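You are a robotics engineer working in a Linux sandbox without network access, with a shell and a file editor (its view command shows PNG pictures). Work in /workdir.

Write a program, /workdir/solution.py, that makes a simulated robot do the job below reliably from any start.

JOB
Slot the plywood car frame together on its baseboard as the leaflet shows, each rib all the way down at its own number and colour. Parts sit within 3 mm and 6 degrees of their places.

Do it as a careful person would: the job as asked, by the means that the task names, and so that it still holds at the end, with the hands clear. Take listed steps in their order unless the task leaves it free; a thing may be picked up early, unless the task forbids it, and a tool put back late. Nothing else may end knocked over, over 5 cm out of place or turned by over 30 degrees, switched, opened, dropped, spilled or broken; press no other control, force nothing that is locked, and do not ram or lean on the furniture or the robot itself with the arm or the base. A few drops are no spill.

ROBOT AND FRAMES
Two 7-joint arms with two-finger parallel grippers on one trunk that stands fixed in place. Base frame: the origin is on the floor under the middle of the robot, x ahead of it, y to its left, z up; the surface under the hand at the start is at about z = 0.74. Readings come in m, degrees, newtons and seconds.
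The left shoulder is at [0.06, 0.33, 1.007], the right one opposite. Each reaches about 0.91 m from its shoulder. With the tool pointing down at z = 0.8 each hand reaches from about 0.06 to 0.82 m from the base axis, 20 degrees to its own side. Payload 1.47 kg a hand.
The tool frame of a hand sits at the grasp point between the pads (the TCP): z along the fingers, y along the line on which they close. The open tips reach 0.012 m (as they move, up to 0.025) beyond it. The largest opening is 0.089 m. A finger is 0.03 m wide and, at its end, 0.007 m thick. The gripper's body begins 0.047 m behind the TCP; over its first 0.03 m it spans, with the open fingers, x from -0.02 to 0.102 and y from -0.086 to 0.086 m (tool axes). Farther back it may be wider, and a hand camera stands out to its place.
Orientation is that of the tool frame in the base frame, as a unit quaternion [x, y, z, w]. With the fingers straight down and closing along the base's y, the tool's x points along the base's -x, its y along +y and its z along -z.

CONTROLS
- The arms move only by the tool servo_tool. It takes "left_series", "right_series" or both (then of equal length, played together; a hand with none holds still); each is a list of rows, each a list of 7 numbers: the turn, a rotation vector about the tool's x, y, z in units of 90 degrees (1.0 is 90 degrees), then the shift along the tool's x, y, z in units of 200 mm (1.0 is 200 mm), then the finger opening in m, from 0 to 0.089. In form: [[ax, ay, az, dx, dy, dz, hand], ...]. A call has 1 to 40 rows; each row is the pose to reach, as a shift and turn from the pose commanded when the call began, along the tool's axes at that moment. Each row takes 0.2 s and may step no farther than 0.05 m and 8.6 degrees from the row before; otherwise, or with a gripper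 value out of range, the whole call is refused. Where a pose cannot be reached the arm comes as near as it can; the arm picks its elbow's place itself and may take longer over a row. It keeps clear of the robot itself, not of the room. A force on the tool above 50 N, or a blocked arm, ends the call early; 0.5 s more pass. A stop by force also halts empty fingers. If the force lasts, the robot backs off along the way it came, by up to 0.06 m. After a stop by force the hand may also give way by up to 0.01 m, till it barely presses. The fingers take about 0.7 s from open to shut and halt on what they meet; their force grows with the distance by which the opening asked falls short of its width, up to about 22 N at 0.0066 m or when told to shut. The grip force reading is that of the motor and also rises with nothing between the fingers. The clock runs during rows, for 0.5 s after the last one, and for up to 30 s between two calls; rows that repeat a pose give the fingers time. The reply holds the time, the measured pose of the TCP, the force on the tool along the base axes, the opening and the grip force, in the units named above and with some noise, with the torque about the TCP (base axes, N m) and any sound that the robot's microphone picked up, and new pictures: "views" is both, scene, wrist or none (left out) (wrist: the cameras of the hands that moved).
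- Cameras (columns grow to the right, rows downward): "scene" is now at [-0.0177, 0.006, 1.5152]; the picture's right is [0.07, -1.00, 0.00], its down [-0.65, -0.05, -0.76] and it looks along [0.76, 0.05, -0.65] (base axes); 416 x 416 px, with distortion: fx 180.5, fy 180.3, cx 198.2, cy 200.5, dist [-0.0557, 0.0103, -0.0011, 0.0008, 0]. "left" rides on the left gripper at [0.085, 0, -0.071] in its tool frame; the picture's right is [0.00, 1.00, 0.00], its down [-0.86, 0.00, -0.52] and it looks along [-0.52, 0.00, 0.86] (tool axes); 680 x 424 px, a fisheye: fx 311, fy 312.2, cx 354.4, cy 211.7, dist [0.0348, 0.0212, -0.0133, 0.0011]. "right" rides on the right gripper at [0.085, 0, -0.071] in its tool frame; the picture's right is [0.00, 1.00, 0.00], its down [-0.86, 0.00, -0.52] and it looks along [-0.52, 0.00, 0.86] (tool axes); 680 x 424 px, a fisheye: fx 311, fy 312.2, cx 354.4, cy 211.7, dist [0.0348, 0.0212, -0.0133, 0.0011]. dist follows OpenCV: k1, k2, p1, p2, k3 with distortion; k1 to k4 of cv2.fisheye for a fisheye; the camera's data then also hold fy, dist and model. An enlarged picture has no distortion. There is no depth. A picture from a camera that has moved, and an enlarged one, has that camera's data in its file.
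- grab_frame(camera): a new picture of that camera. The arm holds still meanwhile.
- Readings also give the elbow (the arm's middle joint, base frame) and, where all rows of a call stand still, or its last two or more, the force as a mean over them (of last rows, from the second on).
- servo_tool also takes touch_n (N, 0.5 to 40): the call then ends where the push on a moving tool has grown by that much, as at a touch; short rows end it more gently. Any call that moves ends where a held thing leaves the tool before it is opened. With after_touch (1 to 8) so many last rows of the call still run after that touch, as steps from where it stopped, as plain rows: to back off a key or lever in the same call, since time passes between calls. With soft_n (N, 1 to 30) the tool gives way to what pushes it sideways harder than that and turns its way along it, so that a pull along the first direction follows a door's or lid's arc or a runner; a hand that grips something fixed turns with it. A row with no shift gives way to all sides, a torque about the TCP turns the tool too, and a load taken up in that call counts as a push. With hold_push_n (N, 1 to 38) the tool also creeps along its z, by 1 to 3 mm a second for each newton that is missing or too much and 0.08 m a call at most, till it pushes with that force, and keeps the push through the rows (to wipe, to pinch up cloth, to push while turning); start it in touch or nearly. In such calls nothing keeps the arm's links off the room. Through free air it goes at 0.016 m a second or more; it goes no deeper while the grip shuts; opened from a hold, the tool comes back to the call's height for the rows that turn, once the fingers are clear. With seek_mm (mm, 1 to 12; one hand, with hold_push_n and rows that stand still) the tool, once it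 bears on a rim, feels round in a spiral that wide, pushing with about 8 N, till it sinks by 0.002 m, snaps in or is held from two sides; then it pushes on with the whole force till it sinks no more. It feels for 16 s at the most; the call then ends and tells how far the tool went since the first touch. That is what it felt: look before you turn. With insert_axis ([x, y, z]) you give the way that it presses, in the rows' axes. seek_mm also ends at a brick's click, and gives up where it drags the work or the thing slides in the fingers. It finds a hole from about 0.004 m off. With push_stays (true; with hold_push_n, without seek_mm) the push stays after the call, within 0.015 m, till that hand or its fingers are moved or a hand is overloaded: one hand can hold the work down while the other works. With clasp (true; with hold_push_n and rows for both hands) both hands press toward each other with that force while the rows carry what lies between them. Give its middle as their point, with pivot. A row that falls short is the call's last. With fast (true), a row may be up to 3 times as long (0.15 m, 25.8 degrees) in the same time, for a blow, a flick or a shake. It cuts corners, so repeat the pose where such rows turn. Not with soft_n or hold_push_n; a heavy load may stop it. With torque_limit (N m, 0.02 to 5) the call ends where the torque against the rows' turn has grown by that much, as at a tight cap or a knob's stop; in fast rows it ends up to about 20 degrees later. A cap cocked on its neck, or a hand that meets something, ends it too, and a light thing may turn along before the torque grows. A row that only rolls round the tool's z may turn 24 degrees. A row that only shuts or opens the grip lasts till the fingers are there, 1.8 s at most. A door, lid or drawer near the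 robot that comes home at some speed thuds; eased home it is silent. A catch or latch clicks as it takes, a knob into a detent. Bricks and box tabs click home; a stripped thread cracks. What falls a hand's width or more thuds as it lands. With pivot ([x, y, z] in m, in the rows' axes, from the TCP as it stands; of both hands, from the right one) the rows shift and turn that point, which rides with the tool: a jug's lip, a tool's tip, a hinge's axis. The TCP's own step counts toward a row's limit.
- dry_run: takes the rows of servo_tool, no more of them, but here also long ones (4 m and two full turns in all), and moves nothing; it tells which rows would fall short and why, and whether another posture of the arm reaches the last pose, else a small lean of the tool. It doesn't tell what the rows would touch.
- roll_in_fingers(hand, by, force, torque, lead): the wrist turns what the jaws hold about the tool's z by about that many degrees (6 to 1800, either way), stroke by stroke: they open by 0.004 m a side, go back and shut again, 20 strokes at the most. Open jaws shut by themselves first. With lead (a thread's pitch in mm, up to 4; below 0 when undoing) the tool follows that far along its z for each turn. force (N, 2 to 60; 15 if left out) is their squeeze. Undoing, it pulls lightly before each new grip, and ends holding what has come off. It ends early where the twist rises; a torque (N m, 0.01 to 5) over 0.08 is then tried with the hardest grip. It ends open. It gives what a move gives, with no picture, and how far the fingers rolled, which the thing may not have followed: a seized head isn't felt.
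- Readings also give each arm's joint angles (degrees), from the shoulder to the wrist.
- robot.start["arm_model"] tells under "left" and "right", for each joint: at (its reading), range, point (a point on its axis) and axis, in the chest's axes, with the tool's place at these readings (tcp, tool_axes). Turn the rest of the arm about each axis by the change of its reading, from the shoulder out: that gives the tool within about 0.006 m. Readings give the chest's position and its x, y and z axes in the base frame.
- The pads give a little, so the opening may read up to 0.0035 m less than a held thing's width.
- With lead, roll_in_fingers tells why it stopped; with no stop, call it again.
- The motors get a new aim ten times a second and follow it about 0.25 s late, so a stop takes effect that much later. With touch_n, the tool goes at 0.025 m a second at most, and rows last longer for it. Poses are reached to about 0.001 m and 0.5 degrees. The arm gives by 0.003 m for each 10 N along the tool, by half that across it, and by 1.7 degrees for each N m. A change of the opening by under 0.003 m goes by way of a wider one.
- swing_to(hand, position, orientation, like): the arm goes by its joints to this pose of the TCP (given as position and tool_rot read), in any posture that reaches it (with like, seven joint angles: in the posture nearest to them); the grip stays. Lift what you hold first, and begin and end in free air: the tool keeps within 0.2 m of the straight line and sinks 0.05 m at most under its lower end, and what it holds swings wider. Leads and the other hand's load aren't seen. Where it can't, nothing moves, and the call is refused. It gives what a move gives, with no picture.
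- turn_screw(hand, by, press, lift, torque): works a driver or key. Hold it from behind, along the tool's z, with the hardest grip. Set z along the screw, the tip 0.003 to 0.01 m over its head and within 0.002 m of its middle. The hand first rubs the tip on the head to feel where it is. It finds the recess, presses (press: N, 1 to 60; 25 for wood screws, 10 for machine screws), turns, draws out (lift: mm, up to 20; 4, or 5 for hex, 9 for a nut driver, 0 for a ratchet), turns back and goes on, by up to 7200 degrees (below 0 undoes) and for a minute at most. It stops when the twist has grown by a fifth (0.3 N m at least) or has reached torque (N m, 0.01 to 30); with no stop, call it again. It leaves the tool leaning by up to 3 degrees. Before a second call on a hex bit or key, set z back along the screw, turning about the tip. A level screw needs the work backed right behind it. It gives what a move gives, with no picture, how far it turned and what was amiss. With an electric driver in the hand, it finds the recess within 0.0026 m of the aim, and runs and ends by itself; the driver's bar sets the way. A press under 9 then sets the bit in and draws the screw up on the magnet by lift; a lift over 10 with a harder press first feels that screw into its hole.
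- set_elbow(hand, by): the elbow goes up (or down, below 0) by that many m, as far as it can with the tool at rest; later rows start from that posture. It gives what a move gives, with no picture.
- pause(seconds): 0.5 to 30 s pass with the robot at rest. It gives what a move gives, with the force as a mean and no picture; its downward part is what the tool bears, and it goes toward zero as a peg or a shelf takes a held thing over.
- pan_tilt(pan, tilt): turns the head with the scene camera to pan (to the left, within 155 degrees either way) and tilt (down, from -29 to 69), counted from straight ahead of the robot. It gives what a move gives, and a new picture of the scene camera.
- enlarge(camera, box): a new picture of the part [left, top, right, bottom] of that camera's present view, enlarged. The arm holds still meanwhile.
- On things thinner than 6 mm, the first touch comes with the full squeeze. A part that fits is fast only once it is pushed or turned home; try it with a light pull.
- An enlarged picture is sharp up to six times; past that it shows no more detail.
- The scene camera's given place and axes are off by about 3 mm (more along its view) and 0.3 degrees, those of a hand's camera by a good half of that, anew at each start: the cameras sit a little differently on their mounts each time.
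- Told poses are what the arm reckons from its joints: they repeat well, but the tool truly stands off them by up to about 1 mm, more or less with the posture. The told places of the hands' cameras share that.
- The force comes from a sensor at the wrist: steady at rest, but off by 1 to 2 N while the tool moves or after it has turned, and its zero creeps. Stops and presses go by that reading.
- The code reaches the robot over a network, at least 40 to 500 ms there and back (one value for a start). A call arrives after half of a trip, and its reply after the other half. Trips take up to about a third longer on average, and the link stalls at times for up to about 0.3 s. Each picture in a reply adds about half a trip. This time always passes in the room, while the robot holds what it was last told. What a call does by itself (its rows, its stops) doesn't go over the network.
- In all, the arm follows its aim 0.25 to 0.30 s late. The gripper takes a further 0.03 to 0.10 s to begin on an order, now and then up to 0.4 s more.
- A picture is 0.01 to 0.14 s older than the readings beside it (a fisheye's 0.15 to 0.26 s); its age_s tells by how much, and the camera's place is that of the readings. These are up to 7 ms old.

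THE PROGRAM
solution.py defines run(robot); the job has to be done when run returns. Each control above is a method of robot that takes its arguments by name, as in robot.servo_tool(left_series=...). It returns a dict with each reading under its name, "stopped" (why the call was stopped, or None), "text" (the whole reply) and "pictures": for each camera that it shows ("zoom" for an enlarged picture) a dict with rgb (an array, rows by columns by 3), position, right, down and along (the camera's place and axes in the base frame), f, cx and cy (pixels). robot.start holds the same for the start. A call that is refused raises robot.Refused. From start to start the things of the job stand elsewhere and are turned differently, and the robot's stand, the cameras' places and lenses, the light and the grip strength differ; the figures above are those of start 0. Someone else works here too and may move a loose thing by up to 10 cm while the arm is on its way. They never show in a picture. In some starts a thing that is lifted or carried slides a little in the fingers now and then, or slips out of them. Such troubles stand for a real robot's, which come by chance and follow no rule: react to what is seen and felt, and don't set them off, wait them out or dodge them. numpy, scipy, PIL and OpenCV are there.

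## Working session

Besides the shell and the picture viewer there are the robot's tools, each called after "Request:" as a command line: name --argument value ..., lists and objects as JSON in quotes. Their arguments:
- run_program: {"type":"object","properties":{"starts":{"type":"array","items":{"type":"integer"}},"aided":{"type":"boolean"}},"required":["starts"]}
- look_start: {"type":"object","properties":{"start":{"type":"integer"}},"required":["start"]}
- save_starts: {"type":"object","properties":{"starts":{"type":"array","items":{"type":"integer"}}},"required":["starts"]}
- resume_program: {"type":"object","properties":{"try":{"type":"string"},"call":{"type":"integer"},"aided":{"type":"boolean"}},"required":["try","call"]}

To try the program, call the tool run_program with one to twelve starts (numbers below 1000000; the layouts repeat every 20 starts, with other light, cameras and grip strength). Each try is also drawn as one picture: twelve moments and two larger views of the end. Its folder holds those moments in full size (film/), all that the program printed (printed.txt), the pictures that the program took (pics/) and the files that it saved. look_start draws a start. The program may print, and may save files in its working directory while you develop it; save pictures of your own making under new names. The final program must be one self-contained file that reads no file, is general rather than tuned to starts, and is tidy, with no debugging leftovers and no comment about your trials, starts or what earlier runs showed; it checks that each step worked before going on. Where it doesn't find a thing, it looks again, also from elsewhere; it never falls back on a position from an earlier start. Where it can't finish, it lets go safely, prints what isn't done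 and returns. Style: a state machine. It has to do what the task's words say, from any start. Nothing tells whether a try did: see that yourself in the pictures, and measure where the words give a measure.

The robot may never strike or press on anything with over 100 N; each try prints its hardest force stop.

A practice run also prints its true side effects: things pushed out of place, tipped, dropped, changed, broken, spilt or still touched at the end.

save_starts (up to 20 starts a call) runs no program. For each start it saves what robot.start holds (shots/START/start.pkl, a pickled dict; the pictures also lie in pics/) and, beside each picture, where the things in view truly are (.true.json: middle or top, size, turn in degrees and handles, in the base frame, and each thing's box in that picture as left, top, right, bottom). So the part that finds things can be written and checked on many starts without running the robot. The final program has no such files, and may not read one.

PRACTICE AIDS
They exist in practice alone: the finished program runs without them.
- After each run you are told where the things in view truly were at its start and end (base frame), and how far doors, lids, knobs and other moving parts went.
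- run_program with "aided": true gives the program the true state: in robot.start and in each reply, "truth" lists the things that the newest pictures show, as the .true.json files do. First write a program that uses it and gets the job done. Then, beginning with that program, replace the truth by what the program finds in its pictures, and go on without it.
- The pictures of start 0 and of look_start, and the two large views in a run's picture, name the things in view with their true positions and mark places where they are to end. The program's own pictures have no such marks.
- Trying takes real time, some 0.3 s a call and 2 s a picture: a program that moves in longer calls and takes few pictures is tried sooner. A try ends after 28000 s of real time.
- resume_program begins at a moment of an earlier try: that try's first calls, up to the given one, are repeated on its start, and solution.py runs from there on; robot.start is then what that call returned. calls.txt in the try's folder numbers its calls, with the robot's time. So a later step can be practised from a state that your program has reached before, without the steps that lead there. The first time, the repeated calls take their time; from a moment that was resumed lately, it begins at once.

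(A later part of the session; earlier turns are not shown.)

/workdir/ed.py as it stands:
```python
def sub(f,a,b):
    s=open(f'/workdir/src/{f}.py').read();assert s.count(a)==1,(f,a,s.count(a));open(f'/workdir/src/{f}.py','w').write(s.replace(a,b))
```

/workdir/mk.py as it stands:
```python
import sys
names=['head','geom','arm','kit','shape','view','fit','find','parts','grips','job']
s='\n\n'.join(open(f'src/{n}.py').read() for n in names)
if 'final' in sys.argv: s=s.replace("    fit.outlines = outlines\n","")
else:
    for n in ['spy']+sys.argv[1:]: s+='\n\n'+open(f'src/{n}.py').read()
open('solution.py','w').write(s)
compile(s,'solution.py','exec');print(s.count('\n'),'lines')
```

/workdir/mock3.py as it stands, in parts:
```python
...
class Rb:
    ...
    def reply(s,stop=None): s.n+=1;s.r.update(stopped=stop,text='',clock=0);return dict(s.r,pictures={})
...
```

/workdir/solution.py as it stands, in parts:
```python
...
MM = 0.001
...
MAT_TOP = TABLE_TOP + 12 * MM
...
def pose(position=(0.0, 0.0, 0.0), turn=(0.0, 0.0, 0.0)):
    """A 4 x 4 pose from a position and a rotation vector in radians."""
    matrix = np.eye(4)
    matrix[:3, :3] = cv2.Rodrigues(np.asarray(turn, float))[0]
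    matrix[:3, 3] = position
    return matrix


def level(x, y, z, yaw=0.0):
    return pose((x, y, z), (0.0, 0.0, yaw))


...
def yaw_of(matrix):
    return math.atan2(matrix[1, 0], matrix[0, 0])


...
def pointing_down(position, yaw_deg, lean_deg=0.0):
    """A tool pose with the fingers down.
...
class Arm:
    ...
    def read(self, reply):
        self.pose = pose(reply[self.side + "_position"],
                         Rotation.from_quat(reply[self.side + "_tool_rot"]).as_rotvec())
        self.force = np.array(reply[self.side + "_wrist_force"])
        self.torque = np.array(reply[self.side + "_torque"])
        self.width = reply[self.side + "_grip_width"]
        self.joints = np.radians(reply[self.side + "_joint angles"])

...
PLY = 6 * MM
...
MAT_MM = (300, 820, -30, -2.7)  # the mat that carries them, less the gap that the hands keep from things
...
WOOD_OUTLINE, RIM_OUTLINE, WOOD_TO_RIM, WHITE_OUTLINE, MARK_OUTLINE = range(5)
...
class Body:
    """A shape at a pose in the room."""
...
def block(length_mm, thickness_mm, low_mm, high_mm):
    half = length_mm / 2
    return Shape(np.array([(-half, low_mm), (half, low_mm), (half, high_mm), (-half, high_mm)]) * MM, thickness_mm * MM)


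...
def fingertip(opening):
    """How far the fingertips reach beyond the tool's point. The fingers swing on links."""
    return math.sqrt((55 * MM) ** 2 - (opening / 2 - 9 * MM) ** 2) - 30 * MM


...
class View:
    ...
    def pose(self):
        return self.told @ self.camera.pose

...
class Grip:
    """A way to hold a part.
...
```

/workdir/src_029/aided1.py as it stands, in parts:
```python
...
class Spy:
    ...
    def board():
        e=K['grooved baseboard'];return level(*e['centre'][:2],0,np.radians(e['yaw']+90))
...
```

```bash
cd /workdir && cat src/view.py src/fit.py src/find.py
```

```text
# ---------------------------------------------------------------- pictures

class Camera:
    """What is known of a camera beyond the data that come with its pictures."""

    def __init__(self, picture):
        self.pose = np.eye(4)
        palest = picture["rgb"].min(2)
        self.white = np.median(picture["rgb"][palest >= np.percentile(palest, 95)], axis=0)


class View:
    """A picture with the place of its camera. obstacles are bodies that may block the view."""

    def __init__(self, picture, camera, obstacles=()):
        self.data, self.camera, self.obstacles = picture, camera, list(obstacles)
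        self.told = pose(picture["position"])
        axes = np.column_stack([picture["right"], picture["down"], picture["along"]])
        self.told[:3, :3] = Rotation.from_matrix(axes).as_matrix()
        self.rgb = cv2.GaussianBlur(picture["rgb"].astype(np.float32), (0, 0), 0.6)

    @property
    def pose(self):
        return self.told @ self.camera.pose

    def project(self, points):
        """The pixels of points in the room; -1 for those that the camera can't see."""
        local = apply(inv(self.pose), points)
        x, y, z = local[..., 0], local[..., 1], local[..., 2]
        data, radius = self.data, np.maximum(np.hypot(x, y), 1e-12)
        angle = np.arctan2(radius, z)
        if data.get("model") == "fisheye":
            scale = angle * np.polyval([*data["dist"][3::-1], 1.0], angle ** 2) / radius
            u, v = x * scale, y * scale
        else:
            k1, k2, p1, p2, k3 = data.get("dist", np.zeros(5))
            x, y = x / np.maximum(z, 1e-6), y / np.maximum(z, 1e-6)
            square = np.minimum(x * x + y * y, 10.0)
            scale = np.polyval([k3, k2, k1, 1.0], square)
            u = x * scale + 2 * p1 * x * y + p2 * (square + 2 * x * x)
            v = y * scale + 2 * p2 * x * y + p1 * (square + 2 * y * y)
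        pixels = np.stack([data["cx"] + data["f"] * u, data["cy"] + data.get("fy", data["f"]) * v], -1) - 0.5
        pixels[angle > 1.08] = -1.0
        return pixels

    def shows(self, pixels, border=3):
        height, width = self.rgb.shape[:2]
        return np.all((pixels >= border) & (pixels < (width - border, height - border)), axis=-1)

    def sample(self, pixels, image=None):
        """The picture, or an image of its size, at a two-dimensional array of pixels."""
        return cv2.remap(self.rgb if image is None else image, pixels.astype(np.float32), None, cv2.INTER_LINEAR,
                         borderMode=cv2.BORDER_REPLICATE)

    @cached_property
    def evidence(self):
        """For each surface, an image of how well the pixels fit it; below 0 where the mat shows instead."""
        logs = np.log(cv2.GaussianBlur(self.rgb, (0, 0), 0.7) / self.camera.white.astype(np.float32) + 0.04)
        tint = (logs[..., 0] - logs[..., 1]) + 1j * (logs[..., 2] - logs[..., 1])
        brightness = np.log(np.exp(logs).mean(2) / 1.04)
        layers = {}
        for name, (red, blue, least, most) in SURFACES.items():
            strength = math.hypot(red, blue)
            off = tint * complex(np.exp(-1j * math.atan2(blue, red))) - strength
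            misfit = ((off.real / (0.04 + 0.25 * strength)) ** 2 + (off.imag / (0.04 + 0.1 * strength)) ** 2
                      + ((brightness - np.clip(brightness, least, most)) / (0.4 if name == "lit wood" else 0.15)) ** 2)
            layer = cv2.GaussianBlur(np.exp(-misfit / 2), (0, 0), 1.2)
            if name == "lit wood":  # a wide expanse of a colour is table, floor or cloth
                layer -= cv2.blur(layer, (161, 161)) * 0.7
            elif name not in ("white", "mat"):
                layer -= cv2.blur(layer, (61, 61)) * (0.7 if name == "wood" else 1.0)
            layers[name] = layer
        return np.array([np.round(LEVELS * (layer - 0.6 * layers["mat"] * (name != "lit wood"))).astype(np.int8)
                         for name, layer in layers.items()])

    def without(self, bodies):
        """This view, with the plain wood of those parts no longer counting as a sign of another."""
        covered = np.zeros(self.rgb.shape[:2], np.uint8)
        for face in (face for body in bodies for face in np.split(self.project(body.skin), 2)):
            corners = np.round(face[face[:, 0] != -1.0]).astype(np.int32)
            if len(corners):
                cv2.fillPoly(covered, [corners], 1)
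        view = copy.copy(self)
        view.evidence = self.evidence.copy()
        view.evidence[RIM:LIT_WOOD, cv2.dilate(covered, None) > 0] //= 5
        return view

    def rate(self, points, surfaces):
        """How well the picture fits those surfaces (their numbers) at the points; 0 outside it."""
        pixels = self.project(points)
        shown = self.shows(pixels)
        cells = np.where(shown[..., None], pixels + 0.5, 0).astype(int)
        return self.evidence[surfaces, cells[..., 1], cells[..., 0]] * shown / LEVELS

    def sees(self, points, bodies, own=None):
        """Which points lie in the picture with nothing in front. own is the body that they are on."""
        seen = self.shows(self.project(points))
        for body in self.obstacles + bodies:
            back = inv(body.pose)
            seen[seen] = ~body.shape.hides(apply(back, self.pose[:3, 3]), apply(back, points[seen]),
                                           -0.6 * MM if body is own else 0.8 * MM)
        return seen
# ---------------------------------------------------------------- fitting outlines to pictures

class Outline:
    """The edges of a body that a view should show."""

    def __init__(self, view, body, bodies):
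        self.view, self.body = view, body
        points, along, first, second, into_first, into_second, looks = np.split(body.shape.edges, 7, axis=1)
        sight = unit(apply(inv(body.pose), view.pose[:3, 3]) - points)
        facing = np.c_[(sight * first).sum(1), (sight * second).sum(1)]
        shown = facing > 0.0
        shown[:, 0] &= (facing[:, 0] > GRAZING) | ~shown[:, 1]
        shown[:, 1] &= (facing[:, 1] > GRAZING) | ~shown[:, 0]
        look = looks[np.arange(len(looks)), shown @ (1, 2) - 1].astype(int)
        keep = (facing.max(1) > GRAZING) & (look >= 0) & (np.abs((sight * along).sum(1)) < 0.95)
        keep[keep] = view.sees(apply(body.pose, points[keep]), bodies, body)
        self.points, self.along, self.look = points[keep], along[keep], look[keep]
        self.inward = np.where(shown[:, :1], into_first, into_second)[keep]
        self.found = self.weight = None

    def linearise(self):
        """The edges' pixels, their normals in the picture, and how those move with the points."""
        turn, points = self.body.pose[:3, :3], apply(self.body.pose, self.points)
        pixels = self.view.project(points + np.vstack([np.zeros(3), np.eye(3)])[:, None] * 1e-5)
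        slope = np.moveaxis(pixels[1:] - pixels[0], 0, -1) / 1e-5
        along = np.einsum("nij,nj->ni", slope, self.along @ turn.T)
        normals = unit(np.c_[-along[:, 1], along[:, 0]])
        slope = np.einsum("ni,nij->nj", normals, slope)
        sign = np.where((slope * (self.inward @ turn.T)).sum(1) < 0, -1.0, 1.0)[:, None]
        return pixels[0], normals * sign, slope * sign

    def search(self, reach):
        """Looks for each edge within that distance, across it."""
        pixels, normals, slope = self.linearise()
        step = np.maximum(np.linalg.norm(slope, axis=1) * reach / 10, 0.45)
        offsets = np.arange(-14, 15)
        line = pixels[:, None] + (step[:, None] * offsets)[..., None] * normals[:, None]
        sideways = np.c_[-normals[:, 1], normals[:, 0]][:, None] * 0.8
        colours = (self.view.sample(line + sideways) + self.view.sample(line - sideways)) / 2
        kernel = np.arange(-4, 5) * np.exp(-np.arange(-4, 5) ** 2 / 3.4)
        change = np.lib.stride_tricks.sliding_window_view(colours, 9, axis=1) @ (2 * kernel / np.abs(kernel).sum())
        change /= colours.mean(1, keepdims=True) + 15.0
        look = EDGE_LOOKS[self.look]
        strength = (change * look[:, None, :3]).sum(2) + np.linalg.norm(change, axis=2) * look[:, 3:] / 1.7
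        left, middle, right = strength[:, :-2], strength[:, 1:-1], strength[:, 2:]
        peak = (middle > left) & (middle >= right) & (middle > FAINTEST_EDGE)
        merit = np.where(peak, np.sqrt(np.abs(middle)) * np.exp(-(offsets[5:-5] / 9.0) ** 2), 0.0)
        rows, best = np.arange(len(merit)), merit.argmax(1)
        left, middle, right = left[rows, best], middle[rows, best], right[rows, best]
        shift = offsets[5 + best] + np.clip(0.5 * (right - left) / np.maximum(2 * middle - left - right, 1e-9), -1, 1)
        self.found = pixels + (shift * step)[:, None] * normals
        self.weight = np.where(peak[rows, best] & self.view.shows(self.found), np.minimum(middle / 0.2, 1.0), 0.0)

    def misfit(self):
        """How far the found edges lie from the outline in pixels, the pixels per metre, and the slopes."""
        pixels, normals, slope = self.linearise()
        return ((self.found - pixels) * normals).sum(1), np.linalg.norm(slope, axis=1), slope


class Loose:
    """A body or camera whose pose is to be fitted: how far it may be off along and about its own axes."""

    def __init__(self, thing, shift_mm, turn_deg, pivot=(0.0, 0.0, 0.0)):
        self.thing, self.pivot = thing, pose(pivot)
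        self.spread = np.r_[np.multiply(shift_mm, np.ones(3)) * MM, np.radians(turn_deg) * np.ones(3)] + 1e-7
        self.expected = thing.pose @ self.pivot

    def drift(self):
        change = inv(self.expected) @ self.thing.pose @ self.pivot
        return np.r_[change[:3, 3], turn_of(change)]

    def slopes(self, outline, slope):
        """How the outline's edges move across themselves with each of the six freedoms."""
        if self.thing is outline.body:
            frame, sign = self.thing.pose @ self.pivot, 1.0
        elif self.thing is outline.view.camera:
            frame, sign = outline.view.pose, -1.0
        else:
            return np.zeros((len(slope), 6))
        slope = sign * slope @ frame[:3, :3]
        return np.c_[slope, np.cross(apply(inv(frame) @ outline.body.pose, outline.points), slope)]


def fit(views, targets, loose, bodies, reaches=NEAR):
    """Moves the loose things till the targets' edges lie on the edges in the views.

    Returns for each target the share of its edges that were found in place.
    """
    prior = np.concatenate([item.spread for item in loose]) ** -2
    for turn, reach in enumerate(reaches):
        if turn % 2 == 0:
            outlines = [Outline(view, body, bodies) for view in views for body in targets]
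            outlines = [outline for outline in outlines if len(outline.points)]
        for outline in outlines:
            outline.search(reach * MM)
        for softness in (0.6, 0.35, 0.2):
            normal, pull = np.diag(prior), -prior * np.concatenate([item.drift() for item in loose])
            for outline in outlines:
                error, scale, slope = outline.misfit()
                noise = np.hypot(0.7, scale * 0.25 * MM)
                weight = outline.weight / (1 + (error / np.maximum(scale * reach * MM * softness, 0.5)) ** 2) ** 2
                slopes = np.hstack([item.slopes(outline, slope) for item in loose])
                normal += slopes.T @ (slopes * (weight / noise ** 2)[:, None])
                pull += slopes.T @ (error * weight / noise ** 2)
            for item, step in zip(loose, np.linalg.solve(normal, pull).reshape(-1, 6)):
                item.thing.pose = item.thing.pose @ item.pivot @ pose(step[:3], step[3:]) @ inv(item.pivot)
    results = []
    for body in targets:
        hits = [np.zeros(0)]
        for outline in (outline for outline in outlines if outline.body is body):
            error, scale, _ = outline.misfit()
            hits.append((outline.weight > 0) & (np.abs(error) < np.maximum(0.9, scale * 0.5 * MM)))
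        hits = np.concatenate(hits)
        results.append(hits.sum() / (len(hits) + 5))
    fit.outlines = outlines
    return results
# ---------------------------------------------------------------- searching pictures

def poses_of(positions, turns):
    poses = np.tile(np.eye(4), (len(positions), 1, 1))
    poses[:, :3, :3], poses[:, :3, 3] = Rotation.from_rotvec(turns).as_matrix(), positions
    return poses


def carried(poses, points):
    """The points of a shape at each of many poses."""
    return points @ poses[:, :3, :3].transpose(0, 2, 1) + poses[:, None, :3, 3]


def likeness(shape, poses, views):
    """How well the colours in the views fit the shape at each of the poses."""
    if len(poses) > BATCH:
        return np.concatenate([likeness(shape, poses[k:k + BATCH], views) for k in range(0, len(poses), BATCH)])
    points, normals = carried(poses, shape.patches[:, :3]), shape.patches[:, 3:6] @ poses[:, :3, :3].transpose(0, 2, 1)
    total = np.zeros(len(poses))
    for view in views:
        facing = (unit(view.pose[:3, 3] - points) * normals).sum(2)
        total += (np.clip(3 * facing, 0, 1) * view.rate(points, shape.patches[:, 6].astype(int))) @ shape.patches[:, 7]
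    total /= shape.patches[:, 7].sum()
    lying = np.abs(poses[:, 2, 1]) > 0.35
    if shape.silhouette and lying.any():  # a face that looks up is lit, and stands out from what is round it
        inside, outside = (carried(poses[lying], points) for points in shape.silhouette)
        for view in views:
            contrast = view.rate(inside, LIT_WOOD).mean(1) - 0.8 * view.rate(outside, LIT_WOOD).mean(1)
            total[lying] += 0.35 * contrast
    return total


def has_room(body, poses, bodies):
    """Which poses keep the body out of the table and of the other bodies."""
    if len(poses) > BATCH:
        return np.concatenate([has_room(body, poses[k:k + BATCH], bodies) for k in range(0, len(poses), BATCH)])
    points = carried(poses, body.shape.patches[:, :3])
    inside = points[..., 2] < TABLE_TOP - 4 * MM
    for other in (other for other in bodies if other is not body):
        inside |= other.distance(points) < MM
    return inside.mean(1) < 0.4


def climb(shape, poses, views, shift_mm, turn_deg, pivot, tries=60):
    """Improves each pose by trials round it, ever closer. Returns the poses, the best one first."""
    chance = np.random.default_rng(0)
    pivot = pose(pivot)
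    rows, best = np.arange(len(poses)) * tries, np.zeros((len(poses), 6))
    for scale in (1.2, 1.0, 0.7, 0.5, 0.3, 0.2):
        steps = chance.normal(0.0, scale, (len(poses) * tries, 6)) * (chance.random((len(poses) * tries, 6)) < 0.6)
        steps[rows] = 0.0
        steps += np.repeat(best, tries, axis=0)
        trials = (np.repeat(poses, tries, axis=0) @ pivot
                  @ poses_of(steps[:, :3] * shift_mm * MM, steps[:, 3:] * np.radians(turn_deg)) @ inv(pivot))
        scores = likeness(shape, trials, views) - 0.002 * (steps ** 2).sum(1)
        winners = rows + scores.reshape(-1, tries).argmax(1)
        best = steps[winners]
    return trials[winners[np.argsort(-scores[winners])]]


def spots(surface, heights, views, count):
    """The places at those heights over the table that look most like that surface."""
    floor = np.stack(np.meshgrid(*(np.arange(*span, 4 * MM) for span in WORK_AREA), 0.0), -1).reshape(-1, 3)
    votes = np.array([sum(view.rate(floor + UP * height, list(SURFACES).index(surface)) for view in views)
                      for height in heights])
    levels, cells = np.unravel_index(np.argsort(-votes, axis=None)[:120 * count], votes.shape)
    best, found = floor[cells] + np.outer(np.take(heights, levels), UP), []
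    while len(best) and len(found) < count:
        found.append(best[0])
        best = best[np.linalg.norm(best - best[0], axis=1) > 10 * MM]
    return np.array(found)


def pinned(mark, places, turns):
    """Poses that put a mark of a shape at each of the places, with each of the turns."""
    return poses_of(np.repeat(places, len(turns), axis=0), np.tile(turns, (len(places), 1))) @ pose(-mark)


def standing_poses(shape, height, views):
    """Likely poses of a shape that stands level with its origin at that height."""
    turns = np.radians(np.arange(0, 360, 4))[:, None] * UP
    return np.vstack([pinned(mark, spots(surface, [height + mark[2]], views, 25), turns)
                      for surface, mark in shape.marks])


def fallen_poses(shape, views):
    """Sets of likely poses of a shape that stands askew, leans or lies."""
    chance = np.random.default_rng(0)
    heights = np.arange(TABLE_TOP + 4 * MM, TABLE_TOP + 0.14, 5 * MM)
    marked, lit = spots(shape.marks[0][0], heights, views, 20), spots("lit wood", heights[:14], views, 150)
    for least, most, roll in ((0, 20, 6), (20, 55, 10), (55, 90, 30)):
        angles = np.c_[chance.uniform(0, 360, 2000), chance.uniform(least, most, 2000) * chance.choice((-1, 1), 2000),
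                       chance.standard_cauchy(2000) * roll]
        turns = Rotation.from_euler("ZXY", angles, degrees=True).as_rotvec()
        yield np.vstack([pinned(mark, marked, turns[k::len(shape.marks)]) for k, (_, mark) in enumerate(shape.marks)])
        if least:
            yield pinned(shape.middle, lit, turns[:400])
    flat = Rotation.from_euler("ZX", list(product(range(0, 360, 5), (-96, -84, 84, 96))), degrees=True).as_rotvec()
    yield pinned(shape.middle, spots("lit wood", heights[1:5], views, 200), flat)


def settle(body, views, bodies, shift_mm, turn_deg, reaches=NEAR, about_foot=False):
    """Corrects a body's pose by up to a few times those amounts. Returns how well it then fits the views."""
    pivot = UP * (0.0 if about_foot else body.shape.high[2])
    loose = Loose(body, shift_mm, turn_deg, pivot)
    body.pose = climb(body.shape, body.pose[None], views, shift_mm, turn_deg, pivot, tries=200)[0]
    return fit(views, [body], [loose], bodies, reaches)[0]


def settle_best(body, poses, views, bodies, *spreads):
    """Settles the body from each of the poses and keeps the best. Returns how well that fits the views."""
    results = []
    for place in poses:
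        body.pose = place
        results.append((settle(body, views, bodies, *spreads), body.pose))
    share, body.pose = max(results, key=lambda result: result[0])
    return share


def wrong_colour(body, views, bodies):
    """Whether another colour shows on the patches that should show the body's own."""
    patches = body.shape.patches[body.shape.patches[:, 6] < len(COLOURS)]
    points, normals = apply(body.pose, patches[:, :3]), patches[:, 3:6] @ body.pose[:3, :3].T
    votes = 0
    for view in views:
        seen = ((unit(view.pose[:3, 3] - points) * normals).sum(1) > 0.4) & view.sees(points, bodies, body)
        rates = view.rate(points[seen], np.arange(len(COLOURS))[:, None])
        votes += np.where(rates.argmax(0) == patches[seen, 6], 1, -1) @ (rates.max(0) > FAINTEST_MARK)
    return votes < 0


def guesses(body, poses, views, bodies, shift_mm, turn_deg, count=6):
    """The few poses, from many, at which the colours in the views fit the body best."""
    shape = body.shape
    poses = poses[np.argsort(-likeness(shape, poses, views))[:2000]]
    poses = unlike(shape, poses[has_room(body, poses, bodies)], 40)
    if len(poses):
        poses = climb(shape, poses, views, shift_mm, turn_deg, UP * shape.high[2])
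    return unlike(shape, poses, count)


def find(body, poses, views, bodies, shift_mm, turn_deg, reaches=NEAR):
    """Puts the body at the best of the poses, if that fits the views well. Returns whether it did."""
    before, results = body.pose, []
    bodies = [other for other in bodies if other is not body] + [body]
    for place in poses:
        body.pose = place
        share = settle(body, views, bodies, shift_mm, turn_deg, reaches)
        if share > GOOD_FIT and has_room(body, body.pose[None], bodies)[0] and not wrong_colour(body, views, bodies):
            results.append((share ** 2 * likeness(body.shape, body.pose[None], views)[0], body.pose))
    body.pose = max(results, key=lambda result: result[0])[1] if results else before
    return bool(results)


def unlike(shape, poses, count):
    """The first so many poses that differ clearly from all before them."""
    ends = carried(poses, np.array([shape.low, shape.high]))
    left, kept = np.arange(len(poses)), []
    while len(left) and len(kept) < count:
        kept.append(left[0])
        left = left[np.linalg.norm(ends[left] - ends[left[0]], axis=2).max(1) > 12 * MM]
    return poses[kept]
```

```bash
cd /workdir && python mk.py final && awk 'length>120{print FILENAME": "FNR": "length": "$0}' solution.py; python -m pyflakes solution.py 2>&1 | head; python - <<'E'
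import re,ast,collections
s=open('solution.py').read()
t=ast.parse(s)
names=set()
for n in ast.walk(t):
    if isinstance(n,(ast.FunctionDef,ast.ClassDef)): names.add(n.name)
    if isinstance(n,ast.Name) and isinstance(n.ctx,ast.Store): names.add(n.id)
    if isinstance(n,ast.Attribute) and isinstance(n.ctx,ast.Store): names.add(n.attr)
    if isinstance(n,ast.arg): names.add(n.arg)
c=collections.Counter(re.findall(r'[A-Za-z_]\w*',s))
print([n for n in names if c[n]<2])
loads=collections.Counter()
for n in ast.walk(t):
    if isinstance(n,ast.Name) and isinstance(n.ctx,ast.Load): loads[n.id]+=1
    if isinstance(n,ast.Attribute) and isinstance(n.ctx,ast.Load): loads[n.attr]+=1
print([n for n in names if not loads[n]])
E
cat ed.py
```

```text
1930 lines
solution.py: 1110: 121:     return [Grip(frame @ pointing_down((offset, 0.0, top.max() + fingertip(PLY) - depth), yaw_deg, lean_deg), PLY, depth)
solution.py: 1697: 122:         return Body(block(*MAT_MM), level(np.median(places[:, 0]), places[:, 1].mean(), MAT_TOP, yaw_of(self.board.pose)))
python3.13: No module named pyflakes
['MARK_OUTLINE', 'torque']
['MARK_OUTLINE', '_', 'torque']
def sub(f,a,b):
    s=open(f'/workdir/src/{f}.py').read();assert s.count(a)==1,(f,a,s.count(a));open(f'/workdir/src/{f}.py','w').write(s.replace(a,b))
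```

```bash
cd /workdir && python - <<'E'
from ed import sub
sub('shape','WOOD_OUTLINE, RIM_OUTLINE, WOOD_TO_RIM, WHITE_OUTLINE, MARK_OUTLINE = range(5)','WOOD_OUTLINE, RIM_OUTLINE, WOOD_TO_RIM, WHITE_OUTLINE = range(4)')
sub('shape','''EDGE_LOOKS = np.array([(1.2, 0.0, -1.2, 0.4), (0.9, -0.3, -0.9, 0.6), (0.5, 0.5, 0.0, 0.0),
                       (0.0, 0.3, 0.7, 0.0), (0.0, 0.0, 0.0, 1.0)])''','''EDGE_LOOKS = np.array([(1.2, 0.0, -1.2, 0.4), (0.9, -0.3, -0.9, 0.6), (0.5, 0.5, 0.0, 0.0), (0.0, 0.3, 0.7, 0.0)])''')
sub('arm','''        self.force = np.array(reply[self.side + "_wrist_force"])
        self.torque = np.array(reply[self.side + "_torque"])
''','')
sub('spy','F={a.force}','F={spy.last[a.side+"_wrist_force"]}')
sub('grips','''    return [Grip(frame @ pointing_down((offset, 0.0, top.max() + fingertip(PLY) - depth), yaw_deg, lean_deg), PLY, depth)
            for depth in np.arange(29.5, 5.0, -1.0) * MM]''','''    touching = top.max() + fingertip(PLY)
    return [Grip(frame @ pointing_down((offset, 0.0, touching - depth), yaw_deg, lean_deg), PLY, depth)
            for depth in np.arange(29.5, 5.0, -1.0) * MM]''')
sub('job','''        places = np.array([holder.pose[:2, 3] for holder in self.holders])
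        return Body(block(*MAT_MM), level(np.median(places[:, 0]), places[:, 1].mean(), MAT_TOP, yaw_of(self.board.pose)))''','''        xs, ys = np.transpose([holder.pose[:2, 3] for holder in self.holders])
        return Body(block(*MAT_MM), level(np.median(xs), ys.mean(), MAT_TOP, yaw_of(self.board.pose)))''')
E
grep -n "\.force\|\.torque" src/*.py | grep -v "^src/res" | cut -c1-160; python mk.py final && awk 'length>120{print FILENAME": "FNR": "length": "$0}' solution.py; grep -n "outlines" solution.py | head -20
```

```text
src/aided0.py:35:        print(f"{robot.last['clock']:.1f} {a.side[0]} {tag} p={a.pose[:3,3]} err={np.round(1e3*(a.pose-a.aim)[:3,3],1)} F={a.force} w={a.width}
src/aided1.py:45:        if full: print(f"{robot.last['clock']:.1f} {a.side[0]} {tag} p={a.pose[:3,3]} F={a.force} w={a.width} | {e['centre']} yaw {e['yaw']} ti
1928 lines
3:The program knows the kit (outlines, colours, seats) and finds the baseboard and every part in its
716:# ---------------------------------------------------------------- fitting outlines to pictures
807:            outlines = [Outline(view, body, bodies) for view in views for body in targets]
808:            outlines = [outline for outline in outlines if len(outline.points)]
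809:        for outline in outlines:
813:            for outline in outlines:
825:        for outline in (outline for outline in outlines if outline.body is body):
```

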